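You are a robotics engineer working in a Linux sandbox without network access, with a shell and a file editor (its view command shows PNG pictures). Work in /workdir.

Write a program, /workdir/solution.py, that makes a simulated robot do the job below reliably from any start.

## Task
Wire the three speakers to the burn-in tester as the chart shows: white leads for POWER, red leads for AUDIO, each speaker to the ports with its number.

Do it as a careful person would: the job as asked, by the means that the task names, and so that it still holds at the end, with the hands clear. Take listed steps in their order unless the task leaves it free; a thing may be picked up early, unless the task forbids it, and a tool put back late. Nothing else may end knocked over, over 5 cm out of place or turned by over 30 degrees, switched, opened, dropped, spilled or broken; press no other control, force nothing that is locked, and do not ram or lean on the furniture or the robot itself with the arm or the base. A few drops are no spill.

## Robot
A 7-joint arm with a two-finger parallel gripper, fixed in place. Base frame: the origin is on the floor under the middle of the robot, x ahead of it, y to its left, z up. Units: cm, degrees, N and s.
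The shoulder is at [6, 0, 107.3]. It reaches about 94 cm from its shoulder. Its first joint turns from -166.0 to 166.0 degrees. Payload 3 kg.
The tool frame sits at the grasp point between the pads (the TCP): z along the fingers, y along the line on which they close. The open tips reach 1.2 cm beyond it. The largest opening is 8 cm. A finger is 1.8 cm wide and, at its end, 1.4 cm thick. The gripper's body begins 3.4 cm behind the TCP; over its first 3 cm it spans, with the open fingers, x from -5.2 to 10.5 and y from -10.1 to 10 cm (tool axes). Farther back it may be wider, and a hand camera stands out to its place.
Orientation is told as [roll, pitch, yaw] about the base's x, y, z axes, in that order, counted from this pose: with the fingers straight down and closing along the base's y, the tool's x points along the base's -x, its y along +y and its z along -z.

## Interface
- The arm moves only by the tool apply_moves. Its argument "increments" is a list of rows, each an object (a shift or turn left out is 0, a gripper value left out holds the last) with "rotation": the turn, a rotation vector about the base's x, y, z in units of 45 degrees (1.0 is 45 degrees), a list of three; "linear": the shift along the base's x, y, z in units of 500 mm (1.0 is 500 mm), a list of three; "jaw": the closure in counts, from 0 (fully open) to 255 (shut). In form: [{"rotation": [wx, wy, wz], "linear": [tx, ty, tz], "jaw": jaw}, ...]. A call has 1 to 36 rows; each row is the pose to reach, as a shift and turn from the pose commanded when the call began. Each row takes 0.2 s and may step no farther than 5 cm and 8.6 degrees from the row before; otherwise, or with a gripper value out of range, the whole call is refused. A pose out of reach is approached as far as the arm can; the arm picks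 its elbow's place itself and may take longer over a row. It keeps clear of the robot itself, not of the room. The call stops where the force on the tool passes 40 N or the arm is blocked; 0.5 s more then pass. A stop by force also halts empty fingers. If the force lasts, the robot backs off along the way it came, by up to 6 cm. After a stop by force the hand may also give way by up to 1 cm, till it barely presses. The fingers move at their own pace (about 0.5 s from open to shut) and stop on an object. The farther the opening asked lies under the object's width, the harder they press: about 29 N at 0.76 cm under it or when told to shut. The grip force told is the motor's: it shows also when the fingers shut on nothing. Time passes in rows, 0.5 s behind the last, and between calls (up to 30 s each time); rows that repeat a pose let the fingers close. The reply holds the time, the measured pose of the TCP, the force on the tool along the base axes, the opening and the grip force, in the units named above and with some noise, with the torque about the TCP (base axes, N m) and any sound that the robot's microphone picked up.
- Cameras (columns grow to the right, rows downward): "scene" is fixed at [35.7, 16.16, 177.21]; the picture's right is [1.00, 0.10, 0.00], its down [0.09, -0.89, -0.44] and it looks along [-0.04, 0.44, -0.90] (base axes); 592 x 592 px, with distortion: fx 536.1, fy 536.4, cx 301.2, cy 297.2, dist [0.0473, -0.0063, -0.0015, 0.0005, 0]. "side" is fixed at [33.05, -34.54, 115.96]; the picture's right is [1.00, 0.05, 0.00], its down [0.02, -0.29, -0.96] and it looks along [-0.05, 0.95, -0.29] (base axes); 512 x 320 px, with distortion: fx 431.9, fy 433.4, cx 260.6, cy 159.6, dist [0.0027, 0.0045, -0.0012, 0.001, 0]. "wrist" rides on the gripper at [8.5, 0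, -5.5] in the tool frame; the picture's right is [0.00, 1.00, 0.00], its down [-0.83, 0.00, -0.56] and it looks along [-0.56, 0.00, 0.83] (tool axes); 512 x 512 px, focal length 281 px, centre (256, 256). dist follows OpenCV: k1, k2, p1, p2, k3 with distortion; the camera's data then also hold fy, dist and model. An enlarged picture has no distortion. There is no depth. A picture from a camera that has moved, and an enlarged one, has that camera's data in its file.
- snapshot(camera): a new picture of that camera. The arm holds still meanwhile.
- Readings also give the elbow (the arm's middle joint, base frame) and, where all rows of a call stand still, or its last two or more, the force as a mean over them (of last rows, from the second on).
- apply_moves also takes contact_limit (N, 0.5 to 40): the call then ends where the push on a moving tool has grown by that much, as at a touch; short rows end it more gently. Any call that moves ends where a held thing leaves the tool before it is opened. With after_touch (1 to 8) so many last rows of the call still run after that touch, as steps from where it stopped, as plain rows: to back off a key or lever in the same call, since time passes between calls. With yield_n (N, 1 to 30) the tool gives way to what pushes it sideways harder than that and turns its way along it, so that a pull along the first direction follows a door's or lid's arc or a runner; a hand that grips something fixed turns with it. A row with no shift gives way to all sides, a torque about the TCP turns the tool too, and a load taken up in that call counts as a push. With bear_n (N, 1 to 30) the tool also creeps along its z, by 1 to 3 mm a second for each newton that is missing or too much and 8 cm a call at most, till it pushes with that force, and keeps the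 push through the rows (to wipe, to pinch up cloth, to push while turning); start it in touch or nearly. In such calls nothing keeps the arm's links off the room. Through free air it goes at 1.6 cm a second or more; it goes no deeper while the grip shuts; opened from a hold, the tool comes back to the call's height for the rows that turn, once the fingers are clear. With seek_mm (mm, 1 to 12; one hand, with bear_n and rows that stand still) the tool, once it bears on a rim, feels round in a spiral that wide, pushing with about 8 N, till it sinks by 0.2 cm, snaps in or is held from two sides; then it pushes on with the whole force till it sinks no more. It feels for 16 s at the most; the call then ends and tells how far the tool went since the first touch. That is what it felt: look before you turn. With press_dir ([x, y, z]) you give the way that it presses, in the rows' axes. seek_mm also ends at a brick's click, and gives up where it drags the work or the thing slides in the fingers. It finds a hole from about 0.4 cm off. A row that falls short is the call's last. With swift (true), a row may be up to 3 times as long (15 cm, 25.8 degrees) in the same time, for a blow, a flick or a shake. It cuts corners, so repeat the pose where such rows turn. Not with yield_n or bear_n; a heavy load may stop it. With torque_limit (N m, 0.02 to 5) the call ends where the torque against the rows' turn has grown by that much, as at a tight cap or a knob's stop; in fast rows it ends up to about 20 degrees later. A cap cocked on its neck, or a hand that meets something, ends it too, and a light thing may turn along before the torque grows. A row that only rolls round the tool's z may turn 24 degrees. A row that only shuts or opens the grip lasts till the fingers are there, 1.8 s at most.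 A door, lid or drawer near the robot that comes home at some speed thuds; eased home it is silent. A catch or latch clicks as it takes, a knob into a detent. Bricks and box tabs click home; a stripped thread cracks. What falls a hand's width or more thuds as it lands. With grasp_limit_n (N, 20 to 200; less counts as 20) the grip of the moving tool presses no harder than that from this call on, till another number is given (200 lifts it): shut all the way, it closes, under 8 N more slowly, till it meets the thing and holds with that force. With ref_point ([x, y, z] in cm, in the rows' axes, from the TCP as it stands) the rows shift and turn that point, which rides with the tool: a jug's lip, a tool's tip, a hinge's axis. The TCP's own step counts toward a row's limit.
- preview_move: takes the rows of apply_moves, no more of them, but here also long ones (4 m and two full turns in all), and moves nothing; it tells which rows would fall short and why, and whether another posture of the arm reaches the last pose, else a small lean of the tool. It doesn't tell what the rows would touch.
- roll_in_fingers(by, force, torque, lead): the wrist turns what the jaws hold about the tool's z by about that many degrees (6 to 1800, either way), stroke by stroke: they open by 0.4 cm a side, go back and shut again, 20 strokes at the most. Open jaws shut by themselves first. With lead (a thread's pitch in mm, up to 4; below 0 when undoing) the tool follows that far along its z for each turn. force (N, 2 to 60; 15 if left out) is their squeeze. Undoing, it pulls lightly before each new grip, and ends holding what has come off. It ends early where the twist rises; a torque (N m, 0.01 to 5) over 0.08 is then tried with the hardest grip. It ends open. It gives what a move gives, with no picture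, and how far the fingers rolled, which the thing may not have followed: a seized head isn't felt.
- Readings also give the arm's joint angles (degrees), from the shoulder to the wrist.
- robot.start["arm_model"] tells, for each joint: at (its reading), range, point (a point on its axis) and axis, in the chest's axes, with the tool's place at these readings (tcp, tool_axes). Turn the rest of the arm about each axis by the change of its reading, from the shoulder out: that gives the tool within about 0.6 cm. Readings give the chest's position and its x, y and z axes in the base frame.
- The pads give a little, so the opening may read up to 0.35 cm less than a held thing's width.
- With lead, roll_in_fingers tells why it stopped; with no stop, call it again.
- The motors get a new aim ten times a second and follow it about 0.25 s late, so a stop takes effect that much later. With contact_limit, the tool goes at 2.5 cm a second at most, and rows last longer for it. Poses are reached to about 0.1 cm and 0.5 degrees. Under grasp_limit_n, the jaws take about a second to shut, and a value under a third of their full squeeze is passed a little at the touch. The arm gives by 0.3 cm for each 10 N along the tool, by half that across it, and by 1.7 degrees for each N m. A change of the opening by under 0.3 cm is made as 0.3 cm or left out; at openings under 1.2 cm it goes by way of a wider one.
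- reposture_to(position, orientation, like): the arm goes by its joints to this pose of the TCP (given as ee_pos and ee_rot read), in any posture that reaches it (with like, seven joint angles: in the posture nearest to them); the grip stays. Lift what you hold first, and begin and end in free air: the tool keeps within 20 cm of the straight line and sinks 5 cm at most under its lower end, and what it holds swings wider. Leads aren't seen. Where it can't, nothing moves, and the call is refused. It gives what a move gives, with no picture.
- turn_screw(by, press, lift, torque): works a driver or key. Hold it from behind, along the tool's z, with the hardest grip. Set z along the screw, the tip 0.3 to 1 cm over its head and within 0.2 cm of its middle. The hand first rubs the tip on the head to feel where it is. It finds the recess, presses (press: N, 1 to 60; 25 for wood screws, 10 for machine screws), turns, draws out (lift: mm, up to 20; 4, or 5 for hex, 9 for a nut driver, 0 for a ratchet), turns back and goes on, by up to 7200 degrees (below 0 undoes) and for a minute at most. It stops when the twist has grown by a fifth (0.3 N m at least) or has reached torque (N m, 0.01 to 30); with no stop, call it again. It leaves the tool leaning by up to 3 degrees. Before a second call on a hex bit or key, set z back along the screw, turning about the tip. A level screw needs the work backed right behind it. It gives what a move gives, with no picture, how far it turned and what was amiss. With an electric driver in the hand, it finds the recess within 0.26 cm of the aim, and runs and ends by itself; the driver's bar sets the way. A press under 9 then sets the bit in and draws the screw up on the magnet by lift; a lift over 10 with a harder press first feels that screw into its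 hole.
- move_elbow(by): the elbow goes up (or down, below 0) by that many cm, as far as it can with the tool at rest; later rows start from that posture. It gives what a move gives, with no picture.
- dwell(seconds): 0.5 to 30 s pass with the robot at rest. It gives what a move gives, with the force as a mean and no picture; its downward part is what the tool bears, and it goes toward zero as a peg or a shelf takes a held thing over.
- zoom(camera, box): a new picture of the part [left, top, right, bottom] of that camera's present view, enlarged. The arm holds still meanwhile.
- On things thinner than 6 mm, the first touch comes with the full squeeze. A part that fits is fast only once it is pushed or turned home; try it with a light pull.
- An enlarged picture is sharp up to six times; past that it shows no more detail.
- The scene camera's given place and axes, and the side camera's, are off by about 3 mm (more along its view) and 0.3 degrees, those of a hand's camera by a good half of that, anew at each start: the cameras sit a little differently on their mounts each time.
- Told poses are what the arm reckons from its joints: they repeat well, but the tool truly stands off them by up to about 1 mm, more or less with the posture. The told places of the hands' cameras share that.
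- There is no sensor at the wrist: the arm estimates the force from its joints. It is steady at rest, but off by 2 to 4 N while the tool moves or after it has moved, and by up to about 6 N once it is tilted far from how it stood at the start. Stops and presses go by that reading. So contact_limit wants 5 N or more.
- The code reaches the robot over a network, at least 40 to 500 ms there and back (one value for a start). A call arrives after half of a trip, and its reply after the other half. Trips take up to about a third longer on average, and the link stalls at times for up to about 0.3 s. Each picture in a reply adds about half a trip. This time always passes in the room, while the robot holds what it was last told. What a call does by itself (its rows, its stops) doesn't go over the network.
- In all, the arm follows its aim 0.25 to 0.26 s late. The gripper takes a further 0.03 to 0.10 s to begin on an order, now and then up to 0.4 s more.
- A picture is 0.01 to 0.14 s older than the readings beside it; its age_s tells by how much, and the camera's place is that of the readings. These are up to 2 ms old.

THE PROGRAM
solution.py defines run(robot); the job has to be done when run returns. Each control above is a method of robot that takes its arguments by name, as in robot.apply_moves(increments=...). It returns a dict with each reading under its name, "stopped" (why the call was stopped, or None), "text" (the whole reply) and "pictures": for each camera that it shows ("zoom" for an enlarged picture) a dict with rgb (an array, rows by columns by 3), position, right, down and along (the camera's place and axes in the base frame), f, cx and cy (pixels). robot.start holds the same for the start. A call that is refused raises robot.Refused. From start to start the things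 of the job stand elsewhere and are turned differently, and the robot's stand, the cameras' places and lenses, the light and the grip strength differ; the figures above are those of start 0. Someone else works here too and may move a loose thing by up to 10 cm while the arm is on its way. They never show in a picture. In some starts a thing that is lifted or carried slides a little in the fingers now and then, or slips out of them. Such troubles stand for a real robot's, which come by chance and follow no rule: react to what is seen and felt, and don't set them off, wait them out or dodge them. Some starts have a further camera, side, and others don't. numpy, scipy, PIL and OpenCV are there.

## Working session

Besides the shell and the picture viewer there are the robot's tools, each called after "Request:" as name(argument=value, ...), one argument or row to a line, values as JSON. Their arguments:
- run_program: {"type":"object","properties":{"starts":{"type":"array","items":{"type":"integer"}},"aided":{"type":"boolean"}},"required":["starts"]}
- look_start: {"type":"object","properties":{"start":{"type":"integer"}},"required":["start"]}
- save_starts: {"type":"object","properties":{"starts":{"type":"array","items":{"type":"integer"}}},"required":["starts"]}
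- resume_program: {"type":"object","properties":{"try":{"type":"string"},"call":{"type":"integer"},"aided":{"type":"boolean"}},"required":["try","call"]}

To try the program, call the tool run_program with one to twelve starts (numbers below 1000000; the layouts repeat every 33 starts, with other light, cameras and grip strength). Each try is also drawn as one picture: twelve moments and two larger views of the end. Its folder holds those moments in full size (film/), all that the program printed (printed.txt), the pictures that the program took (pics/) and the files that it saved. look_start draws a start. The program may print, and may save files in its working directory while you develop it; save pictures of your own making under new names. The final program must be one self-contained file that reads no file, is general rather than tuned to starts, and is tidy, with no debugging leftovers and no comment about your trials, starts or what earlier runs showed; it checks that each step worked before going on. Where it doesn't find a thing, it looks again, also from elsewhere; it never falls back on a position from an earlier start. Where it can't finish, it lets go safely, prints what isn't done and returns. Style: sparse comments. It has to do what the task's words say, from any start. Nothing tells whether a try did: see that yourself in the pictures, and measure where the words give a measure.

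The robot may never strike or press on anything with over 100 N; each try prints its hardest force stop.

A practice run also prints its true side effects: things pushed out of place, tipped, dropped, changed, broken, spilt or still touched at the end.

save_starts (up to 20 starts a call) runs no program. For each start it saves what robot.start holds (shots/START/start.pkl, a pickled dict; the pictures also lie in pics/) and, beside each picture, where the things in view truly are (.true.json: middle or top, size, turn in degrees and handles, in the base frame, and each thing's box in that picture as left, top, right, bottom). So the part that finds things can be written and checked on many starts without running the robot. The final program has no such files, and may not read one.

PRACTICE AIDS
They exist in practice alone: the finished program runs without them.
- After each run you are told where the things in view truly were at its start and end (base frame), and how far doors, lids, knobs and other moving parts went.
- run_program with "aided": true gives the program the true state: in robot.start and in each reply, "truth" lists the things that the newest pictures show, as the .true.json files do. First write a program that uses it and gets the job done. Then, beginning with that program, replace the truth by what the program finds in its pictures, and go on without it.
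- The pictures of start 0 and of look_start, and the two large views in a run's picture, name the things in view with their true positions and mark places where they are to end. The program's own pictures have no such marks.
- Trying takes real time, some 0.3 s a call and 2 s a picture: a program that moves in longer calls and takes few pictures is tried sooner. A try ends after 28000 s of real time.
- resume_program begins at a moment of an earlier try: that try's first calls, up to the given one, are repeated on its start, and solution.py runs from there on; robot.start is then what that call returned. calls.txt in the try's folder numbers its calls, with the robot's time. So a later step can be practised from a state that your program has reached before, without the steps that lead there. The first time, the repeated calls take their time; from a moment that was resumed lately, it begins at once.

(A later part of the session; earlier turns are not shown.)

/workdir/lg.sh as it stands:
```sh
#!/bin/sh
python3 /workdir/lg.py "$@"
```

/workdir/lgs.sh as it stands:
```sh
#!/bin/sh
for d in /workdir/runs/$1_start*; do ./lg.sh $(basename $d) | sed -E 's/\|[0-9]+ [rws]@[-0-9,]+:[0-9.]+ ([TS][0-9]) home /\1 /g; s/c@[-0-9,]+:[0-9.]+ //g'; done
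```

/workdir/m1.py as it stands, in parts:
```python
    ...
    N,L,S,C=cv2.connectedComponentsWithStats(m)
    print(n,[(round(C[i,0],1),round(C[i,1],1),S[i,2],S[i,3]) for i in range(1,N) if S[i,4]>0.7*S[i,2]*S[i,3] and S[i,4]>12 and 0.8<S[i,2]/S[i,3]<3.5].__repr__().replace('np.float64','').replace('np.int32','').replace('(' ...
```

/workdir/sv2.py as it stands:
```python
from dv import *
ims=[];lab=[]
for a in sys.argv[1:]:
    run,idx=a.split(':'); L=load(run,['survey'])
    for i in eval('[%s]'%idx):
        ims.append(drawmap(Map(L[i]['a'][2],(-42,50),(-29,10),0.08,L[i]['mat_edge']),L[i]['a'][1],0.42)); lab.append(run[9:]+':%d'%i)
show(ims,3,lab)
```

```bash
cd /workdir && ./lgs.sh 050 | cut -c1-900; for d in runs/050_*; do grep -H -E "FORCE|trouble|shades" $d/log.txt | cut -c10-150; done
```

```text
050_start231 |0 SH(c16 l0>30,-17/-90) T5 T0 T4 |4 SH(c8 l0>0,-17/105) T3 |6 SH(c6 l0>-18,-19/90) |7 w@-17,-19:1.50 retry T1 home |8 w@-28,-4:1.50 retry T2 home S2 S4 S3 S5 S0 S1 
050_start232 |0 SH(c2 l0>5,-19/90) |1 w@6,-19:1.51 retry T0 home T1 T2 T5 |5 SH(c5 l0>18,-19/-90) T4 T3 S2 |9 s@-25,-20:1.15 retry retry S1 home S0 S3 |12 SH(c10 l12>26,-8/-54) |13 SH(c11 l0>28,-19/-82) S4 S5 
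050_start233 T0 |1 SH(c3 l4>-8,-17/105) T5 T4 T1 T2 |6 SH(c11 l0>30,-9/-75) T3 S2 S4 S0 S1 S5 S3 
050_start234 |0 SH(c10 l0>-20,-15/105) T0 T1 |3 r@6,-19:0.87 regrip T5 home T2 |5 SH(c12 l0>15,-19/90) T4 |7 SH(c9 l0>28,-8/-40) |8 SH(c10 l0>32,-11/-68) |9 SH(c13 l4>27,-22/-96) T3 S2 |12 SH(c5 l0>32,-11/-68) S5 |14 SH(c9 l12>-27,-11/68) |15 SH(c11 l0>-32,-11/68) !arm did not get S0 S1 |18 SH(c9 l0>29,-8/-68) S4 S3 
050_start235 T0 T1 T2 |3 SH(c7 l7>18,-17/90) T5 T4 |6 SH(c7 l5>30,-11/-75) T3 S2 S3 |10 SH(c11 l0>29,-11/-54) S5 S4 |13 SH(c2 l0>-27,-12/40) |14 SH(c3 l0>-32,-15/82) S1 S0 
050_start236 |0 SH(c11 l4>-12,-15/90) T0 |2 SH(c1 l0>30,-9/-90) |3 r@29,-9:0.88 regrip T5 home T1 T4 T3 |7 SH(c2 l4>-12,-19/90) T2 S2 S3 S5 S4 S0 S1 
050_start238 T5 T0 |2 r@-4,-15:0.85 regrip T4 home T3 T1 |5 SH(c12 l4>-8,-19/90) T2 S3 S1 S2 S5 S4 S0 
050_start240 |0 SH(c3 l0>30,-9/-75) T5 |2 SH(c5 l0>2,-19/105) !fingers came down on T4 |4 SH(c4 l0>2,-17/105) !fingers came down on |5 SH(c7 l0>2,-17/105) !arm did not get T0 |7 SH(c10 l8>-8,-17/105) T1 |9 w@-25,-21:1.51 retry T2 home |10 SH(c10 l0>0,-17/105) T3 S2 S4 S0 |15 s@-27,-17:1.33 !plug does not lie |16 SH(c10 l6>3,-19/-40) |17 SH(c8 l0>3,-19/-40) S1 S5 S3 
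050_start242 |0 SH(c3 l0>-15,-13/90) |1 SH(c4 l0>30,-11/-90) T5 T0 |4 SH(c8 l0>-5,-19/90) |5 r@-4,-19:0.90 put back !plug has shifted in |6 r@-15,-19:0.90 put back !plug has shifted in T4 T1 |9 SH(c10 l8>-8,-19/90) T2 T3 S0 S4 S5 S1 S2 S3 
050_start245 T5 T0 T1 T2 T4 T3 |6 SH(c7 l10>-27,-11/68) S2 S3 S5 S4 |11 SH(c9 l0>-27,-12/40) |12 SH(c6 l0>-22,-19/68) S1 S0 
050_start246 |0 SH(c8 l4>30,-13/-90) T5 T0 |3 SH(c5 l0>30,-9/-90) T4 T1 T2 T3 S1 S2 S0 |11 SH(c5 l4>25,-13/-82) S3 |13 SH(c8 l0>32,-11/-68) |14 SH(c11 l0>20,-19/-40) |15 SH(c5 l0>22,-12/-40) |16 SH(c4 l0>27,-15/-82) |17 SH(c18 l0>28,-8/-40) |18 SH(c14 l0>31,-6/-68) |19 SH(c19 l0>26,-17/-54) !fingers came down on |20 SH(c19 l0>26,-17/-54) !fingers came down on |21 SH(c22 l0>26,-17/-54) !fingers came down on |22 SH(c19 l0>23,-17/-68) !arm did not get |23 SH(c22 l0>23,-17/-68) |24 SH(c10 l6>-3,-19/40) |25 SH(c2 l4>-3,-20/96) |26 SH(c6 l0>2,-19/40) |27 SH(c6 l0>-6,-17/68) |28 r@-6,-17:0.94 put back !plug has shifted in |29 r@-7,-22:0.94 put back !plug has shifted in |30 r@-11,-17:0.92 retry retry retry retry retry retry retry S4 blocked put back !plug did not snap |31 r@-7,-22:0.88 regrip S4 lost !plug did not snap |32 SH(c17 l0>24,-19/-40) |33 SH(c22 l0>30,-15/-96) |34 SH(c23 l0>31,-1/-40) 
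050_start248 |0 SH(c3 l0>30,-11/-90) |1 SH(c2 l0>25,-15/-90) T5 |3 SH(c1 l0>-20,-17/105) T0 T1 T2 T4 T3 S2 S5 S4 S0 |13 s@-27,-19:1.16 retry retry S1 home S3 
start231/log.txt:130 t250 FORCE [ 20.76 -20.03   1.24] 5.00 [ 0.64 -0.92  0.9 ] stopped in row 12: the force on the tool passed its limit at 
start231/log.txt:397 t755 shades [0.82 0.83 0.85 0.99 1.06 1.03]
start232/log.txt:409 t929 shades [0.81 0.84 0.95 1.09 1.12 1.01]
start233/log.txt:372 t704 shades [0.81 0.95 1.01 1.13 1.14 0.96]
start234/log.txt:333 t696 trouble the arm did not get where it was sent stopped in row 3: the held thing left the tool; the commanded pose is
start234/log.txt:457 t916 shades [1.25 0.83 0.77 1.13 1.13 0.98]
start235/log.txt:382 t783 shades [0.82 0.78 0.88 0.94 1.07 0.96]
start236/log.txt:374 t757 shades [0.81 0.79 0.78 1.15 1.08 0.93]
start238/log.txt:367 t676 shades [0.84 0.8  0.83 0.91 0.91 0.94]
start240/log.txt:64 t102 trouble the fingers came down on something stopped in row 6: the force on the tool changed by as much as was asked; 
start240/log.txt:65 t104 FORCE [-26.11  -2.83   3.89] 4.47 [-1.2   0.07  0.  ] stopped in row 3: the force on the tool passed its limit at 40
start240/log.txt:110 t197 trouble the fingers came down on something stopped in row 5: the force on the tool changed by as much as was asked;
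start240/log.txt:120 t212 FORCE [-26.12  -2.72   4.08] 3.77 [0.42 0.71 0.6 ] stopped in row 4: the force on the tool passed its limit at 40 N
start240/log.txt:121 t212 trouble the arm did not get where it was sent stopped in row 4: the force on the tool passed its limit at 40 N (the
start240/log.txt:342 t591 trouble the plug does not lie flat None
start240/log.txt:436 t788 shades [0.81 0.76 0.83 1.04 0.96 0.93]
start242/log.txt:111 t288 trouble the plug has shifted in the fingers None
start242/log.txt:124 t332 trouble the plug has shifted in the fingers None
start242/log.txt:412 t959 shades [0.99 0.83 0.8  1.11 1.12 0.93]
start245/log.txt:374 t710 shades [0.76 0.8  0.75 0.97 1.07 1.02]
start246/log.txt:89 t169 FORCE [22.54 -9.07  1.16] 3.22 [0.85 0.43 1.1 ] stopped in row 13: the force on the tool passed its limit at 40 N (t
start246/log.txt:298 t589 FORCE [ 16.9  -20.73   1.18] 1.47 [-0.14 -0.28  0.3 ] stopped in row 13: the force on the tool passed its limit at 
start246/log.txt:376 t895 trouble the fingers came down on something stopped in row 4: the force on the tool changed by as much as was asked;
start246/log.txt:383 t914 trouble the fingers came down on something stopped in row 4: the force on the tool changed by as much as was asked;
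start246/log.txt:390 t935 trouble the fingers came down on something stopped in row 4: the force on the tool changed by as much as was asked;
start246/log.txt:397 t952 FORCE [30.34 -7.45  4.32] 4.98 [-0.35 -0.21  5.8 ] stopped in row 4: the force on the tool passed its limit at 57 N
start246/log.txt:398 t952 trouble the arm did not get where it was sent stopped in row 4: the force on the tool passed its limit at 57 N (the
start246/log.txt:412 t1013 FORCE [ 22.97 -17.67   1.13] 2.61 [0.28 0.14 1.  ] stopped in row 12: the force on the tool passed its limit at 40
start246/log.txt:439 t1170 trouble the plug has shifted in the fingers None
start246/log.txt:450 t1212 trouble the plug has shifted in the fingers None
start246/log.txt:517 t1330 trouble the plug did not snap in None
start246/log.txt:550 t1398 trouble the plug did not snap in None
start246/log.txt:753 t1959 trouble the plug did not snap in None
start246/log.txt:768 t1995 trouble the arm did not get where it was sent stopped in row 25: the force on the tool changed by as much as was a
start246/log.txt:784 t2027 trouble the fingers missed the lead None
start246/log.txt:789 t2046 trouble the fingers missed the lead None
start246/log.txt:794 t2067 trouble the fingers missed the lead None
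start246/log.txt:834 t2164 trouble the plug did not snap in None
start246/log.txt:849 t2194 trouble the arm did not get where it was sent stopped in row 13: the force on the tool changed by as much as was a
start246/log.txt:930 t2350 trouble the plug did not snap in None
start246/log.txt:1005 t2471 trouble the plug did not snap in None
start246/log.txt:1078 t2616 trouble the plug did not snap in None
start246/log.txt:1116 t2684 trouble the plug did not snap in None
start246/log.txt:1131 t2714 trouble the arm did not get where it was sent stopped in row 11: the force on the tool changed by as much as was 
start246/log.txt:1153 t2812 FORCE [ 21.93 -20.96   1.4 ] 1.29 [-0.28 -0.28  0.9 ] stopped in row 1: the force on the tool passed its limit at
start246/log.txt:1155 t2812 trouble the fingers did not close on the plug stopped in row 1: the force on the tool passed its limit at 40 N (t
start246/log.txt:1163 t2841 trouble the plug has shifted in the fingers None
start246/log.txt:1203 t2913 trouble the plug did not snap in None
start248/log.txt:401 t830 shades [0.77 1.06 1.33 1.1  1.17 0.91]
```

```bash
cd /workdir && python3 sv2.py 050_start246:11,13,14,15,16,17,18,19,23,24,27,28 && sed -n 300,412p runs/050_start246/log.txt | grep -E "survey|job|shift|crossing" | sed -E "s/np.float64//g; s/'cost[^,]*, //; s/'course.*'flip'/flip/; s/'gap.*\}//" | cut -c1-140 | sed -n 1,75p
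```

```text
300 t611 survey r3@[ 25. -13.]:29 r4@[ 28. -17.]:30 r5@[ 30. -19.]:30
301 t611 crossing [ 13.73 -14.82] -0.79
302 t611 crossing [ 15.77 -14.99] -2.16
303 t611 crossing [ 16.58 -16.15] -0.96
304 t611 job red [ 24.75 -12.67] -77 3 0.00 2.90 -10 0.3
305 t611 job red [ 27.59 -16.51] -83 4 0.91 7.60 -10 2.8
306 t611 job red [ 29.76 -18.56] -83 5 1.10 13.40 -10 5.9
330 t660 survey r5@[ 30. -19.]:30 r4@[ 28. -17.]:30
331 t660 crossing [ 16.46 -16.1 ] 1.34
332 t660 job red [ 29.93 -18.52] -82 5 1.04 12.20 3.30 3.0
333 t660 job red [ 27.56 -16.51] -83 4 0.94 7.60 2.10 0.0
334 t660 shift 8.32 {'link': 0, 'at': array([ 29.93, -18.52]), flip: 180, 'lean': 0,  [ 31.74 -11.17   1.2 ] [ 31.74 -11.17] -68.00
336 t696 survey r5@[ 32. -11.]:28 r4@[ 30. -15.]:29
337 t696 crossing [ 26.18 -14.62] -2.88
338 t696 crossing [ 18.47 -14.06] 1.18
339 t696 job red [ 32.45 -10.96] -62 5 0.00 7.60 -10 3.0
340 t696 job red [ 30.07 -14.82] -94 4 0.70 10.00 -10 3.0
341 t696 shift 10.60 {'link': 0, 'at': array([ 30.07, -14.82]), flip: 180, 'lean': 15,  [ 19.56 -18.62   1.38] [ 19.56 -18.62] -40.00
343 t735 survey r5@[ 24. -21.]:29 r4@[ 21. -19.]:26
344 t735 crossing [ 12.84 -18.39] 2.63
345 t735 job red [ 24.42 -21.12] -93 5 0.00 34.20 -10 3.0
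346 t735 job red [ 20.7 -19. ] -57 4 0.97 6.50 -10 0.0
347 t735 shift 5.21 {'link': 0, 'at': array([ 20.7, -19. ]), flip: 0, 'lean': 0,  [ 22.13 -11.56   1.2 ] [ 22.13 -11.56] -40.00
349 t773 survey r4@[ 23. -14.]:4 r5@[ 27. -19.]:4
350 t773 crossing [ 20.96 -18.23] -1.42
351 t773 shift 3.59 {'link': 0, 'at': array([ 22.61, -14.32]), flip: 0, 'lean': 0,  [ 27.22 -14.87   1.2 ] [ 27.22 -14.87] -82.00
353 t810 survey r4@[ 27. -16.]:3 r5@[ 29. -19.]:3 r@[ 22. -19.]:0
354 t810 crossing [ 23.83 -18.32] 0.05
355 t810 crossing [ 19.46 -18.02] 0.81
356 t810 crossing [ 14.18 -15.  ] -0.69
357 t810 crossing [ 16.72 -16.58] 0.23
358 t810 crossing [ 20.02 -18.11] -1.58
359 t810 crossing [ 14.12 -14.81] 1.73
360 t810 shift 17.66 {'link': 0, 'at': array([ 26.54, -16.12]), flip: 0, 'lean': 0,  [28.01 -8.03  1.2 ] [28.01 -8.03] -40.00
362 t846 survey r4@[ 28. -13.]:3 r5@[ 31. -16.]:3 r@[ 24. -17.]:0
363 t846 crossing [ 25.7  -16.12] 0.34
364 t846 crossing [ 14.97 -13.57] -1.65
365 t846 crossing [ 19.64 -15.81] 0.00
366 t846 crossing [ 21.11 -16.37] -2.13
367 t846 crossing [ 14.92 -13.47] 1.90
368 t846 shift 14.45 {'link': 0, 'at': array([ 27.72, -13.28]), flip: 0, 'lean': 0,  [30.85 -5.67  1.2 ] [30.85 -5.67] -68.00
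370 t881 survey r5@[33. -8.]:8 r4@[30. -8.]:8
371 t881 crossing [ 25.98 -11.39] 1.26
372 t881 crossing [ 16.69 -10.99] 1.27
373 t881 job red [33.05 -8.41] -73 5 0.68 inf -10 6.0
374 t881 job red [30.27 -7.54] -33 4 1.60 1.10 -10 0.0
375 t881 shift 18.52 {'link': 0, 'at': array([33.05, -8.41]), flip: 0, 'lean': 15,  [ 26.02 -17.18   1.38] [ 26.02 -17.18] -54.00
377 t901 survey r5@[33. -8.]:20 r4@[30. -8.]:20
378 t901 crossing [ 25.59 -11.56] -3.51
379 t901 crossing [ 16.79 -11.19] 1.48
380 t901 job red [33.11 -8.39] -74 5 0.59 inf 3.30 3.0
381 t901 job red [30.26 -7.54] -32 4 1.64 1.00 2.10 3.0
382 t901 shift 18.52 {'link': 0, 'at': array([33.11, -8.39]), flip: 0, 'lean': 15,  [ 26.02 -17.18   1.38] [ 26.02 -17.18] -54.00
384 t921 survey r5@[33. -8.]:20 r4@[30. -8.]:20
385 t921 crossing [ 25.83 -11.44] -0.68
386 t921 crossing [ 16.81 -11.08] 1.55
387 t921 job red [33.07 -8.36] -73 5 0.69 7.50 3.30 3.5
388 t921 job red [30.29 -7.53] -33 4 1.62 1.10 2.10 2.5
389 t921 shift 21.93 {'link': 0, 'at': array([33.07, -8.36]), flip: 0, 'lean': 15,  [ 26.02 -17.18   1.38] [ 26.02 -17.18] -54.00
391 t942 survey r5@[33. -8.]:20 r4@[30. -8.]:20
392 t942 crossing [28.91 -9.82] 1.58
393 t942 crossing [ 16.89 -11.14] 1.25
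394 t942 job red [33.05 -8.36] -73 5 0.71 7.50 3.30 6.0
395 t942 job red [30.3  -7.52] -33 4 1.58 1.00 2.10 0.0
396 t942 shift 19.41 {'link': 0, 'at': array([30.3 , -7.52]), flip: 0, 'lean': 30,  [ 23.43 -16.67   1.46] [ 23.43 -16.67] -68.00
399 t960 survey r5@[33. -8.]:21 r4@[30. -8.]:21
400 t960 crossing [ 25.32 -11.71] -3.90
401 t960 crossing [ 16.79 -11.13] 1.52
402 t960 job red [33.08 -8.36] -73 5 0.61 7.50 3.30 3.0
403 t960 job red [30.26 -7.55] -33 4 1.59 1.10 2.10 3.0
404 t960 shift 22.01 {'link': 0, 'at': array([30.26, -7.55]), flip: 0, 'lean': 15,  [ 23.43 -16.67   1.38] [ 23.43 -16.67] -68.00
406 t997 survey r4@[ 28. -18.]:12 r5@[ 31. -10.]:12
407 t997 crossing [ 22.22 -14.48] 6.55
408 t997 crossing [ 15.19 -10.41] -1.69
409 t997 job red [ 27.56 -18.26] -65 4 0.00 6.30 -10 3.0
```

View /workdir/v/a.png

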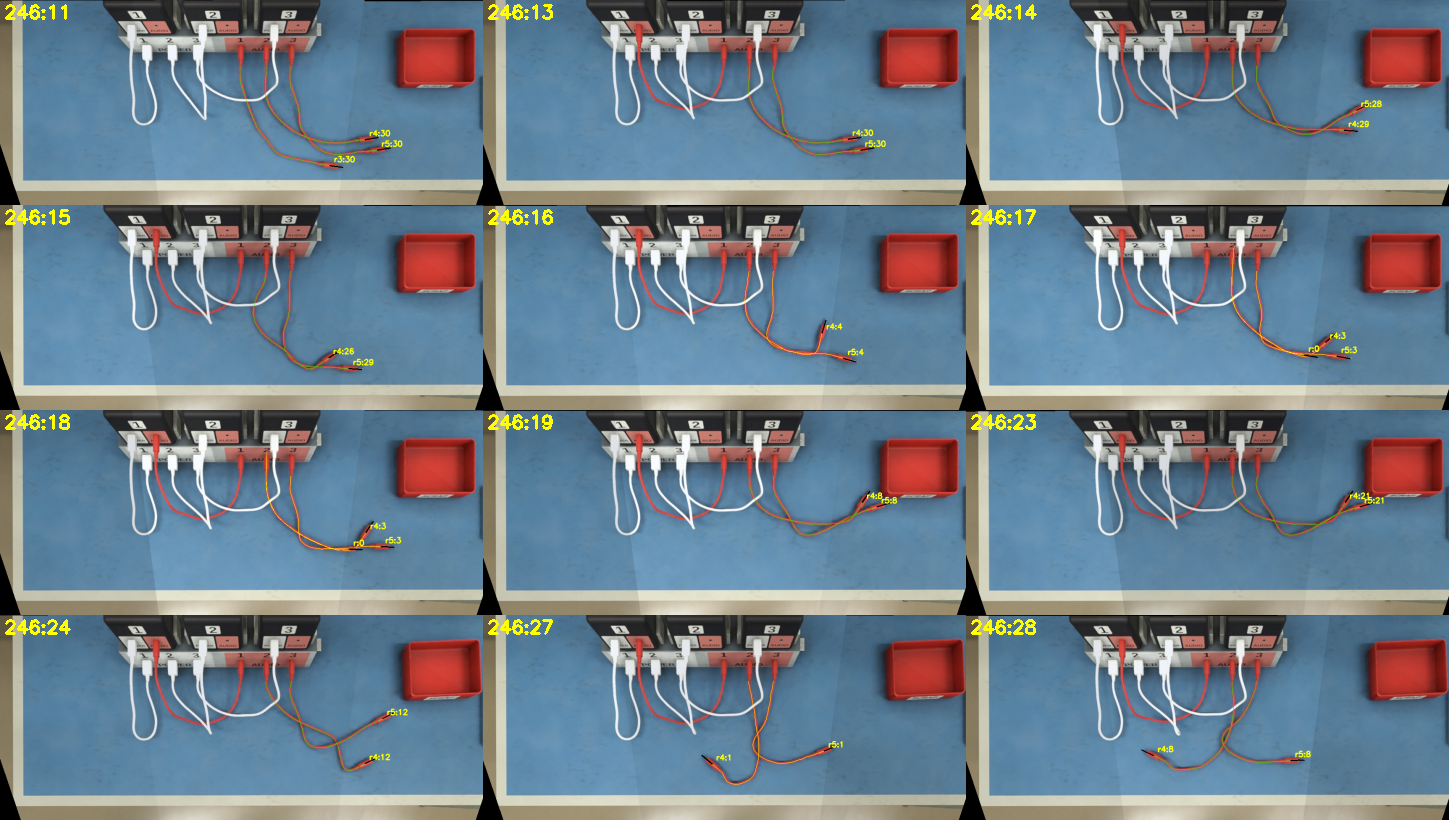

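```bash
cd /workdir && wc -l src/*.py && cat build.sh && cat dbg.py && cat src/10_arm.py
```

```text
  122 src/10_arm.py
  223 src/20_view.py
   77 src/30_tester.py
  323 src/40_leads.py
  353 src/50_plan.py
  531 src/60_work.py
 1629 total
#!/bin/sh
cd /workdir; cat src/*.py dbg.py "$@" > solution.py; python3 -c "import ast;ast.parse(open('/workdir/solution.py').read())"


import pickle, time, os
np.set_printoptions(precision=2,suppress=True,linewidth=200)
_n=[0]; _W=[None]
def _plain(x):
    if isinstance(x,Map): return None
    if isinstance(x,View): return dict(vars(x),rgb=cv2.imencode('.png',x.rgb)[1],_view=1)
    if isinstance(x,(Plug,End)): return {k:_plain(v) for k,v in vars(x).items()}
    if isinstance(x,(list,tuple)): return [_plain(v) for v in x]
    return x
def note(tag,*a):
    w=_W[0]; arm=w.arm; extra=None
    if tag in TRUTH and 'truth' in w.robot.start:
        t=w.robot.snapshot(camera='wrist').get('truth')
        if t: extra=[(x['name'].split()[0],(vec(*x['centre'])-arm.origin)@arm.axes,wrap(x['yaw']-rotvec(arm.axes)[2]),x['tilt'],x.get('foot_top_z')) for x in t if 'plug' in x['name']]
    txt=[x for x in a if isinstance(x,(str,int,float,np.ndarray,np.number,np.bool_,dict,type(None)))]
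    if tag=='survey': txt=['%s%s@%s:%.0f'%(e.plug.kind[0] if e.plug else '?','' if e.port is None else e.port,e.plug.at.round() if e.plug else '',e.margin) for e in a[1]]
    if tag=='close': txt=[(p.at-a[2].at,round(p.heading-a[2].heading)) for p in a[3]]
    with open('log.txt','a') as f: print('%d t%.0f'%(_n[0],arm.reply['time_s']),tag,*[('%.2f'%x if isinstance(x,float) else x) for x in txt],file=f)
    with open('log.pkl','ab') as f: pickle.dump(dict(n=_n[0],tag=tag,a=_plain(a),p=arm.p,r=arm.r,q=arm.q,width=arm.width,truth=extra,origin=arm.origin,axes=arm.axes,done={k:set(v) for k,v in w.done.items()},mat_edge=w.mat_edge,shoulder=arm.kin.shoulder),f)
    _n[0]+=1
TRUTH=('close','held','pushed')
def run(robot):
    _W[0]=Wiring(robot)
    try:
        _W[0].work(); print('DONE',sum(map(len,_W[0].done.values())))
    except Exception:
        import traceback
        with open('log.txt','a') as f: f.write(traceback.format_exc())
        print('CRASH',traceback.format_exc().splitlines()[-1])
import itertools

import cv2
import numpy as np
from scipy import ndimage
from scipy.optimize import least_squares
from scipy.spatial import cKDTree
from scipy.spatial.transform import Rotation

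X, Y, Z = np.eye(3)
DOWN = np.diag([-1.0, 1.0, -1.0])


class Trouble(Exception):
    """A step did not work."""


def vec(*a):
    return np.array(a, float)


def unit(a):
    return a / np.maximum(np.linalg.norm(a, axis=-1, keepdims=True), 1e-9)


def wrap(deg):
    return (deg + 180) % 360 - 180


def turn(axis, deg):
    """Rotation matrices about coordinate axis 0, 1 or 2."""
    a = np.radians(deg)
    m = np.zeros(np.shape(a) + (3, 3))
    i, j = (axis + 1) % 3, (axis + 2) % 3
    m[..., axis, axis] = 1
    m[..., i, i] = m[..., j, j] = np.cos(a)
    m[..., j, i] = np.sin(a)
    m[..., i, j] = -np.sin(a)
    return m


def rotvec(m):
    return Rotation.from_matrix(m).as_rotvec(degrees=True)


def rotmat(v):
    return Rotation.from_rotvec(v, degrees=True).as_matrix()


# ---------------------------------------------------------------- kinematics

class Kinematics:
    UPPER, FORE, HAND = vec(8.25, 0, 31.6), vec(-8.25, 0, 38.4), vec(-8.8, 0, 20.7)
    MAST = vec(-17, 18)  # the stand's mast, from the shoulder

    def __init__(self, start):
        model = start["arm_model"]
        self.shoulder = vec(*start["chest position"]) + model["point"][1]
        self.low, self.high = np.array(model["range"], float).T

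    def forward(self, q):
        """TCP, tool axes and Jacobian (cm and radians) for rows of joint angles."""
        r, p, points, axes = np.tile(np.eye(3), (len(q), 1, 1)), np.tile(self.shoulder, (len(q), 1)), [], []
        for i, link in enumerate((0 * X, 0 * X, self.UPPER, self.FORE, 0 * X, self.HAND, 0 * X)):
            points.append(p)
            axes.append(r[:, :, 2 - i % 2])
            r = r @ turn(2 - i % 2, q[:, i])
            p = p + r @ link
        axes = np.array(axes)
        return p, r, np.concatenate([np.cross(axes, p - np.array(points)), 20 * axes], 2).transpose(1, 2, 0)

    def postures(self, p, r, step=3.0):
        """All joint angles within the ranges that reach a pose, sampled along the last joint."""
        q7 = np.arange(self.low[6], self.high[6], step)
        r6 = r @ turn(2, -q7)
        d = np.einsum("nji,nj->ni", r6, p - r6 @ self.HAND - self.shoulder)
        a, b = np.linalg.norm(self.UPPER), np.linalg.norm(self.FORE)
        straight = np.arctan2(self.UPPER[0], self.UPPER[2]) - np.arctan2(self.FORE[0], self.FORE[2])
        found = []
        with np.errstate(invalid="ignore", divide="ignore"):
            q4 = np.degrees(straight + np.arccos(((d * d).sum(1) - a * a - b * b) / (2 * a * b)))
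            v = turn(1, -q4) @ self.UPPER + self.FORE
            for side in (1, -1):
                s5 = -d[:, 1] / v[:, 0]
                c5 = side * np.sqrt(1 - s5 * s5)
                q5 = np.degrees(np.arctan2(s5, c5))
                q6 = np.degrees(np.arctan2(v[:, 0] * c5, v[:, 2]) - np.arctan2(d[:, 0], d[:, 2]))
                q6 = wrap(q6 - 70) + 70
                r3 = r6 @ turn(1, -q6) @ turn(2, -q5) @ turn(1, -q4)
                for s in (1, -1):
                    q1 = np.arctan2(s * r3[:, 1, 2], s * r3[:, 0, 2])
                    q3 = np.arctan2(s * r3[:, 2, 1], -s * r3[:, 2, 0])
                    q2 = s * np.arccos(r3[:, 2, 2])
                    found.append(np.c_[np.degrees(np.c_[q1, q2, q3]), q4, q5, q6, q7])
            q = np.concatenate(found)
            return q[((q > self.low) & (q < self.high)).all(1)]

    def strain(self, q):
        """How awkward postures are: near a limit or a singularity, or with the elbow low, far back or by the mast."""
        room = np.minimum(q - self.low, self.high - q)
        x, y, z = (turn(2, q[:, 0]) @ turn(1, q[:, 1]) @ turn(2, q[:, 2]) @ self.UPPER).T
        agility = np.linalg.svd(self.forward(q)[2], compute_uv=False)[:, -1]
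        mast = np.hypot(x - self.MAST[0], y - self.MAST[1])
        return ((np.maximum(0, 20 - room) ** 2).sum(1) / 30 + (np.maximum(0, 14 - z) / 6) ** 2 + (32 - z) / 15
                + np.maximum(0, 15.5 - mast) ** 2 + (np.maximum(0, -x - 14) / 4) ** 2 + np.maximum(0, 4.5 - agility) ** 2)

    def worst_strain(self, q, path):
        """The arm follows a path with the least joint motion; this is the worst that it meets on the way."""
        worst = self.strain(q)
        for goal, goal_r in path:
            before, free = q, np.ones(q.shape, bool)
            for _ in range(4):
                p, r, jac = self.forward(q)
                miss = np.c_[goal - p, 20 * np.radians(rotvec(goal_r @ r.transpose(0, 2, 1)))]
                jac = jac * free[:, None]
                inverse = jac.transpose(0, 2, 1) @ np.linalg.inv(jac @ jac.transpose(0, 2, 1) + 0.05 * np.eye(6))
                q = q + np.clip(np.degrees((inverse @ miss[..., None])[..., 0]), -15, 15)
                free &= (q >= self.low) & (q <= self.high)
                q = np.clip(q, self.low, self.high)
            jerk = np.maximum(0, np.abs(q - before).max(1) - 15)
            worst = np.maximum(worst, self.strain(q) + jerk + 100 * (np.linalg.norm(miss, axis=1) > 0.6))
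        return worst
```

```bash
cd /workdir && cat src/50_plan.py
```

```text
# ---------------------------------------------------------------- planning

HIGH_ABOVE, HOVER = 27.0, 12.0
PICK = {"tester": (32.0, 2.4), "speaker": (20.0, 2.0)}  # lean of the hand; grasp point behind the plug's front
PLUG_IN_LEAN = {"tester": 34.0, "speaker": 20.0}

HAND_POINTS = np.array(
    [(x, y, z) for x, z in ((-2.0, -3.4), (2.0, -3.4), (-2.8, -8), (2.8, -8)) for y in np.linspace(-10.3, 10.3, 15)]
    + [(x, y, z) for x, z in ((-5.3, -4.55), (-3.6, -4.55), (-5.3, -8.2), (7.55, -6.35), (9.7, -5.05), (11.1, -7.0), (5.5, -9))
       for y in (-1.3, 1.3)]
    + [(5 * np.cos(a), 5 * np.sin(a), z) for a in np.arange(0, 6.2, np.pi / 4) for z in (-11, -14.5, -18)]
    + [(x, s * y, z) for x in (-1, 1) for s in (-1, 1) for y, z in ((2.7, 1.2), (3.9, -2.3))])


def tip_height(lean):
    """Height of the TCP when the finger tips touch the mat."""
    a = np.radians(lean)
    return 1.2 * np.cos(a) + 0.85 * np.sin(a)


def nearer(xy):
    """The hand comes in high from the robot's side, which spares reach."""
    return vec(xy[0], min(xy[1], 0.75 * xy[1] - 5))


class Room:
    """Heights of what stands on the bench, with a margin round it."""
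    CORNER, STEP = vec(-70, -70), 0.5

    def __init__(self, survey, plugged):
        x, y = self.CORNER[:, None, None] + self.STEP * np.mgrid[:240, :320][::-1]
        self.height = np.zeros(x.shape, np.float32)
        xy = np.stack([x, y], -1)
        solid = survey.read(survey.solid.astype(np.float32), xy) > 0.5
        red = survey.read(survey.rgb[..., 0] / (survey.rgb[..., 1] + 1), xy) > 1.6
        labels, count = ndimage.label(solid)
        for i in range(1, count + 1):
            self.height[labels == i] = 4.5 if red[labels == i].mean() > 0.5 else 10
        blocks = [(0, 19.8, 2, 10, 1.5), (0, 17.1, 0, 12, 6.2), (0, 16.6, 0, 8, 16.4), (0, 32, 11.5, 60, 70), (0, 99, 22, 60, 70),
                  (75, 25.5, -26, 60, 12)] + [(p[0], 0.8, -4, 0, p[2] + 0.4) for p in plugged]
        for middle, half, near, far, top in blocks:
            self.height = np.maximum(self.height, top * ((abs(x - middle) <= half) & (y >= near) & (y <= far)))
        self.height = cv2.dilate(self.height.astype(np.float32), disc(1))
        self.height[self.height > 0] += 0.3
        self.loops = [p[0] for p in plugged if p[2] == HIGH]

    def top(self, xy):
        i = np.clip(np.round((xy - self.CORNER) / self.STEP).astype(int), 0, np.array(self.height.shape[::-1]) - 1)
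        return self.height[i[..., 1], i[..., 0]]

    def hits(self, p, r):
        points = p[..., None, :] + HAND_POINTS @ np.swapaxes(r, -1, -2)
        top = self.top(points[..., :2])
        return ((top > 0) & (points[..., 2] < top)).any(-1)

    def among_loops(self, points, reach):
        """Whether any of these points lies among the loops that hang from the speakers."""
        x, y, z = np.reshape(points, (-1, 3)).T
        return any(((abs(x - middle) < 9) & (y > -reach) & (z < HIGH + 2)).any() for middle in self.loops)

    def brushes_loops(self, stops):
        return self.among_loops([p + HAND_POINTS @ r.T for p, r in route(stops)], 13)

    def blocks(self, stops):
        path = [stops[0]] + [pose for a, b in zip(stops, stops[1:]) for pose in between(*a, *b, 1.5, 4)]
        return self.hits(np.array([p for p, _ in path]), np.array([r for _, r in path])).any()


def grasp_pose(at, heading, side):
    lean, back = PICK[side]
    return raised(at + (BODY / 2 - back) * direction(heading), tip_height(lean)), hand(heading, lean)


def tip_rise(view, p, r, kind, side):
    """How far a held plug's tip stands above where it would if it lay level, from how its ends show between the fingers."""
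    lean, back = PICK[side]
    axes, floor = r @ hand(0, lean).T, tip_height(lean)

    def outline(x, y, z, outward):
        start = p + axes @ vec(x, y, z - floor)
        strip = view.sample(grid(start, axes[:, 0], outward * axes[:, 2], (-0.05, 0.05), (-0.55, 0.6), 0.01)).mean(1)
        tone = strip[:, 0] - strip[:, 1] if kind == "red" else strip.mean(1)
        dark = np.argmax(tone < tone.min() + max(14, 0.3 * (np.median(tone[:15]) - tone.min())))
        if dark >= 3 and ndimage.gaussian_filter1d(tone, 1.5, order=1)[max(0, dark - 4):dark + 2].min() < -2:
            return outward * (dark * 0.01 - 0.55)
    front = outline(0, back, THICK[kind], 1)
    if front is None or abs(front) > 0.34:
        raise Trouble("the plug has shifted in the fingers")
    corners = [outline(s * (WIDTH[kind] / 2 - 0.27), back - BODY, 0, -1) for s in (1, -1) if kind != "red"]
    rear = max([c for c in corners if c is not None and abs(c - front) < 0.3], default=None)
    note('inhand', kind, front, rear)
    front -= 0.04
    rear = min(0.5 * front, 0.06 - 0.7 * front) if rear is None else rear - 0.08
    if kind == "wide" and rear - front > 0.045:  # nose down: the front hides behind the rear
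        front = min(front, 0.0)
    return front + (front - rear) * TIP[kind] / BODY


def crowding(survey, end, ends, side):
    """How much of other leads lies on or by a plug, where the fingers or the hand's camera would come down."""
    plug, half = end.plug, WIDTH[end.plug.kind] / 2
    fingers = patch(np.arange(-1.9, 0.3, 0.1), [s * (half + d) for s in (1, -1) for d in np.arange(0.45, 2.0, 0.1)])
    flanks = patch(np.arange(0.3, 1.3 + TIP[plug.kind], 0.1), [s * (half + d) for s in (1, -1) for d in (0.45, 0.6)])
    other = survey.ink["white" if plug.kind == "red" else "red"]
    on_top = survey.read(other, placed(plug.at, plug.heading, patch(np.arange(-2, 1.0, 0.1), np.arange(-half, half, 0.1))))
    beside = survey.read(survey.leads, placed(plug.at, plug.heading, np.r_[fingers, flanks]))
    count = (beside > 0.6).sum() + (on_top > 0.6).sum()
    for stranger in (e for e in ends if e.plug and not end.same_lead(e)):
        ahead, left = plug.local(resample(stranger.line, 0.05)).T
        count += ((abs(ahead + 0.8) < 1.1) & (abs(left) < half + 0.5)).sum()
        count += 30 * (side == "tester" and np.linalg.norm(stranger.plug.at - plug.point(-12)) < 2.3)
    return count * 0.01


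def show_pose(port, side):
    """Holding a plug up to the camera, with a speaker's black face behind it."""
    speaker = min(SPEAKERS, key=lambda x: abs(x - port[0]))
    return vec(speaker + np.copysign(2.5, port[0] - speaker), -7.0, 13.9 if side == "tester" else 15.3), hand(0, PLUG_IN_LEAN[side])


# For each of the tester's ports: where a hanging lead is let down, so that the six free ends fan out.
LAYING = np.array([(-33, -7), (-30, -11.3), (-24, -15.6), (23, -14.5), (30, -10.5), (35, -6)])


CARRYING = ((34, 0), (15, 0), (0, 0), (45, 40))  # lean and outward turn of the hand up there, to suit the arm's reach


def laying_stops(index, lean, outward):
    x, y = LAYING[index]
    side = np.sign(x)
    heading = -side * max(outward, 15 * (index == 0))
    return [(vec(x, y, 34), hand(heading, lean)), (vec(x - 2 * side, y, 26), hand(-side * outward, lean)),
            (vec(x - 12 * side, 0.5 * y - 4, 17), hand(0, (lean + PLUG_IN_LEAN["tester"]) / 2))]


def laid_course(index):
    """About where the lead of a port comes to lie."""
    x, (far, y) = TESTER_PORTS[index][1][0], LAYING[index]
    return resample(np.array([(x, -3), (1.05 * x, -12), (0.7 * x + 0.3 * far, 0.4 * y - 15), (0.97 * far, y - 7)]), 0.5)


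class Job:
    """Taking one plug to one port."""

    def __init__(self, end, side, index, port):
        self.end, self.side, self.index, self.port = end, side, index, port
        self.posture, self.carrying = None, CARRYING[0]

    def stops(self, plug):
        """From above the plug, down to it, and on to showing it to the camera."""
        p, r = grasp_pose(plug.at, plug.heading, self.side)
        lean, clear = PLUG_IN_LEAN[self.side], min(p[1], -12.5)
        stops = [(raised(nearer(p), HIGH_ABOVE), r), (raised(p[:2], HOVER), r), (p, r), (p + 2.5 * Z, r)]
        if p[1] > clear + 1:
            stops.append((vec(p[0], clear, 6.5), r))
        if self.side == "tester":
            lean = self.carrying[0]
            stops.append((vec(p[0], clear, 22), hand(plug.heading, min(lean, PICK[self.side][0]))))
            rest = laying_stops(self.index, *self.carrying)
            stops.append((vec(0.6 * p[0] + 0.4 * rest[0][0][0], clear, 32), hand(plug.heading / 2, lean)))
        else:
            rest = [(vec(np.clip(p[0], self.port[0] - 8, self.port[0] + 8), max(clear, -15.0), 12), hand(0, lean))]
            stops.append(((stops[-1][0] + rest[0][0]) / 2 + 2 * Z, hand(plug.heading / 2, lean)))
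        return stops + rest + [show_pose(self.port, self.side)]

    def plan(self, arm, room, plug):
        """The strain on the arm; infinite if the hand would hit something."""
        best = np.inf, None, CARRYING[0]
        for self.carrying in CARRYING if self.side == "tester" else CARRYING[:1]:
            stops = self.stops(plug)
            if best[0] < 12 or room.blocks(stops[:-1]):
                continue
            r = stops[-1][1]
            stops += [(self.port + vec(0, -6, 0), r), (self.port + vec(0, -2, 1), r), (vec(self.port[0], -10, HIGH_ABOVE), r)]
            strain, posture = arm.best_posture(stops)
            if strain < best[0] - 3:
                best = strain, posture, self.carrying
        strain, self.posture, self.carrying = best
        return strain


def wrist_place(arm, p, r):
    """Where the wrist is, from the shoulder."""
    return p - Kinematics.HAND[2] * r[..., 2] - (arm.kin.shoulder - arm.origin) @ arm.axes


def stretch(arm, p, r):
    """How far the arm has to reach at the least, from its shoulder to its wrist joint."""
    x, y, z = np.moveaxis((wrist_place(arm, p, r)[..., None, :] @ r)[..., 0, :], -1, 0)
    return np.hypot(np.hypot(x, y) + Kinematics.HAND[0], z)


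class Goodness:
    """How far a plug's pose lies inside (above 0) or outside the poses from which it can be taken, in cm."""

    def __init__(self, arm, room, survey, side):
        self.corner, self.step = vec(-46, -34, -180), vec(1.5, 1.5, 10)
        x, y, heading = self.corner[:, None, None, None] + self.step[:, None, None, None] * np.mgrid[:66, :31, :36]
        p, r = grasp_pose(np.stack([x, y], -1), heading, side)
        bearing = heading - heading_of(wrist_place(arm, p, r))
        reach = stretch(arm, p, r)
        good = (~room.hits(p, r) & (reach < 66.5) & (bearing > 4 * np.maximum(0, 42 - reach) - 125) & (abs(heading) < 140)
                & (x > survey.mat_edge[0] + 2) & (y > survey.mat_edge[1]))
        depth = [ndimage.distance_transform_edt(m, sampling=(1.5, 1.5, 1.2)) for m in (good, ~good)]
        self.depth = depth[0] - depth[1]

    def __call__(self, at, heading):
        index = (np.concatenate([at, wrap(heading)[..., None]], -1) - self.corner) / self.step
        return ndimage.map_coordinates(self.depth, np.moveaxis(index, -1, 0), order=1, mode="nearest")


def resting_shapes(port):
    """Natural ways for a loose lead to lie, or one that comes from this port: points 1 cm apart, from the plug back."""
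    if port is None:
        x, y, heading = np.mgrid[-20:31:2.5, -21:-7:2, -120:121:15].reshape(3, -1)
        return placed(np.c_[x, y], heading, patch(-np.arange(31), [0]))
    bend, middle = np.mgrid[-140:141:14, 7:20:2].reshape(2, -1, 1)
    courses = 180 + bend * ramp(np.arange(28), middle - 7, middle + 7)
    return (root(port) + np.cumsum(direction(courses), 1))[:, ::-1]


def root(port):
    return TESTER_PORTS[port][1][:2] - (0, BODY + NECK)


class Hold:
    """A grip on a lead, so many cm from a plug; the course is the cable's way toward that plug once it is gripped."""

    def __init__(self, cost, link, at, course, flip, lean, gap):
        self.cost, self.link, self.at, self.course, self.flip, self.lean, self.gap = cost, link, at, course, flip, lean, gap

    def pose(self, xy, height=0.0, swing=0.0, roll=0.0):
        course = self.course + swing
        rolled = turn(2, course) @ turn(1, roll) @ turn(2, -course)
        return raised(xy, tip_height(self.lean) + height), rolled @ hand(course + self.flip, self.lean)

    def release(self, xy, swing, twist):
        """Letting go on the mat, or from a rolled hand as low as its body allows."""
        return self.pose(xy, 6.8 * bool(twist), swing, twist)


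class Shift:
    """Lifting a lead and laying it down in a new shape, in which its plug can be taken."""

    def __init__(self, cost, end, hold, shape, swing, roots, outcome, twist):
        self.cost, self.end, self.hold, self.tied, self.outcome, self.posture = cost, end, hold, bool(roots), outcome, None
        self.twist = twist
        at, goal, length = hold.at, shape[hold.link], len(shape) - hold.link
        clear = vec(at[0], min(at[1], -12.5))
        if roots:
            lift, anchor = min(8, length / 3.5), np.mean(roots, 0)
            way = [(at, 2.5, 0), ((at + clear) / 2, lift, 0), ((clear + goal) / 2, lift, swing / 2), (goal, lift, swing)]
            way = [(anchor + (xy - anchor) * min(1, 0.85 * length / np.linalg.norm(xy - anchor)), z, s) for xy, z, s in way]
        else:
            tail, ahead = shape[-1], unit(goal - shape[-1])
            way = [(at, 2.5, 0), (clear, 5, 0), (clear, 0.7 * length, 0), ((clear + tail + 7 * ahead) / 2, length + 1, swing / 2)]
            way += [(tail + d * ahead, z, swing) for d, z in ((7, length + 1), (9, length - 6), (0.62 * length, 0.5 * length))]
        way = [(nearer(at), HIGH_ABOVE, 0), (at, HOVER, 0), (at, 0, 0)] + way + [(goal, 8 if twist else 2.5, swing, twist / 2)]
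        self.stops = [hold.pose(*stop) for stop in way] + [hold.release(goal, swing, twist), hold.pose(goal, HOVER + 6 * bool(twist), swing)]


def raking_stops(at):
    """Shut fingers come down between the tester and a lead at its foot, and draw that lead out."""
    r = hand(0, PLUG_IN_LEAN["tester"])
    p = vec(at[0], min(at[1] + 1.1, -2.2), tip_height(PLUG_IN_LEAN["tester"]))
    return [(p + vec(0, y, z), r) for y, z in ((-7, HIGH_ABOVE), (-1.5, 5), (0, 0), (-1, 0), (-9, 0), (-8.5, 3))]


class ShiftPlanner:
    """Finds shifts of one lead, which may come from any of these ports, or is loose if there are none."""

    def __init__(self, arm, room, survey, goodness, ends, end, ports):
        self.arm, self.room, self.survey, self.end, self.roots = arm, room, survey, end, [root(port) for port in ports]
        strangers = [e for e in ends if not end.same_lead(e)]
        lines = [np.concatenate([[(99, 99)]] + [resample(e.line, 0.2) for e in group])
                 for group in (strangers, [e for e in strangers if not e.loose])]
        self.others, self.tied_others = cKDTree(np.r_[self.other_ink(), lines[0]]), cKDTree(lines[1])
        self.shapes = shapes = np.concatenate([resting_shapes(port) for port in ports or [None]])
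        self.headings = heading_of(shapes[:, 0] - shapes[:, 2])
        self.depth, self.space = goodness(shapes[:, 0], self.headings), self.others.query(shapes)[0]
        plugs = cKDTree([e.plug.at for e in strangers if e.plug] + [(99, 99)])
        self.clutter = (0.06 * (self.space < 1).sum(1) + 0.3 * (plugs.query(shapes)[0] < 2.5).sum(1)
                        + np.maximum(0, survey.mat_edge + (2.5 if ports else 4.5) - shapes).sum((1, 2))
                        + (room.top(shapes[:, :26 if ports else None]) > 0).sum(1))

    def other_ink(self):
        survey = self.survey
        inked = np.c_[survey.x[::2, ::2].ravel(), survey.y[::2, ::2].ravel()][survey.leads[::2, ::2].ravel() > 0.6]
        inked = inked[cKDTree(resample(self.end.line, 0.2)).query(inked)[0] > 0.45]
        for plug in filter(None, (self.end.plug, self.end.mate)):
            ahead, left = plug.local(inked).T
            inked = inked[(abs(ahead - 0.3) > 2.7) | (abs(left) > WIDTH[plug.kind] / 2 + 0.35)]
        return inked

    def shun(self, plug, weight, radius):
        """Counts against the shapes that leave the plug about like this one."""
        apart = np.hypot(np.linalg.norm(self.shapes[:, 0] - plug.at, axis=1), wrap(self.headings - plug.heading) / 8)
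        self.clutter += weight * np.exp(-(apart / radius) ** 2)

    def holds(self, chain, plug, failures):
        courses = np.unwrap(heading_of(chain[:-1] - chain[1:])[::-1] % 360, period=360)[::-1]
        for link in [0] * (plug is not None) + [4, 5, 6, 7, 8, 10, 12, 14, 16, 18]:
            if link > len(chain) - 9:
                break
            at, course = chain[link], courses[max(link - 1, 0):link + 1].mean()
            if link and self.survey.read(self.survey.leads, at[None])[0] < 0.5 or at[1] < self.survey.mat_edge[1] - 1.5:
                continue
            found, tried = [], sum(np.linalg.norm(at - f) < 2.5 for f in failures)
            for askew, spare in itertools.product((0, 25, -25, 45, -45, 62, -62)[:7 if link else 5], (2.2, 1.1)):
                gap = (0.4 if link else WIDTH[plug.kind]) + spare + 1.8 * np.tan(np.radians(abs(askew)))
                feet = placed(at, course + askew, patch((-0.8, 0, 0.8), np.linspace(-gap / 2 - 1.3, gap / 2 + 1.3, 17)))
                cost = (0.3 * link + (askew / 28) ** 2 - 0.2 * spare + 3 * tried + 6 * (self.others.query(feet)[0].min() < 0.3)
                        + 30 * (self.tied_others.query(feet)[0].min() < 0.4) + 30 * self.room.among_loops(raised(at, 0), 10))
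                for flip, lean in itertools.product((0, 180), (0, 15, 30)):
                    hold = Hold(cost + lean / 20, link, at, course + askew, flip, lean, gap)
                    if not self.room.hits(*hold.pose(at)) and stretch(self.arm, *hold.pose(at)) < 71:
                        found.append(hold)
            for flip in (0, 180):
                best = {(h.course, h.lean): h for h in sorted(found, key=lambda h: -h.cost) if h.flip == flip}
                yield from sorted(best.values(), key=lambda h: h.cost)[:2]

    def layings(self, hold, toll=0.0, far_end=False, twist=0.0):
        """A few good ways to lay the lead down from this hold."""
        shapes = self.shapes[:, ::-1] if far_end else self.shapes
        doubt, goals = 2.5 * far_end + 0.2 * hold.link, shapes[:, hold.link]
        course = heading_of(shapes[:, max(hold.link - 1, 0)] - shapes[:, hold.link + 1])
        swings = course % 360 - hold.course if self.roots else wrap(course - hold.course)
        cost = (toll + hold.cost + 2.5 * far_end + self.clutter + np.maximum(0, 3.5 + doubt - self.depth) + abs(swings) / 80
                + 1.5 * np.maximum(0, 4 + doubt / 2 - self.space[:, :3].min(1)) + 0.03 * np.linalg.norm(goals - hold.at, axis=1))
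        for place in self.roots:
            cost += 99 * (np.linalg.norm(goals - place, axis=1) > 0.89 * (28 - hold.link))
            cost += abs(heading_of(place - goals) - heading_of(place - hold.at)) / 20 / len(self.roots)
        best = np.argsort(cost)[:400]
        pose = hold.release(goals[best], swings[best], twist)
        best = best[~self.room.hits(*pose) & (stretch(self.arm, *pose) < 69) & (cost[best] < 90)]
        varied = np.r_[np.unique(self.headings[best] // 40, return_index=True)[1], 3, 10]
        return [Shift(cost[i], self.end, hold, shapes[i], swings[i], self.roots, Plug("red", self.shapes[i, 0], self.headings[i]), twist)
                for i in best[np.unique(varied[varied < len(best)])]]

    def options(self, failures, toll):
        chain = resample(self.end.line, 1.0)
        found = [shift for hold in self.holds(chain, self.end.plug, failures) for shift in self.layings(hold, toll)]
        if self.end.mate and not self.roots:
            found += [shift for hold in self.holds(chain[::-1], self.end.mate, failures) for shift in self.layings(hold, toll, True)]
        return found

    def untwistings(self, failures, twist):
        """Shifts by the cable, which leave the plug free to roll, or by the plug from a rolled hand."""
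        holds = self.holds(resample(self.end.line, 1.0), self.end.plug, failures)
        return [shift for hold in holds if (hold.link == hold.lean == 0 if twist else hold.link)
                for shift in self.layings(hold, twist=twist)]
```

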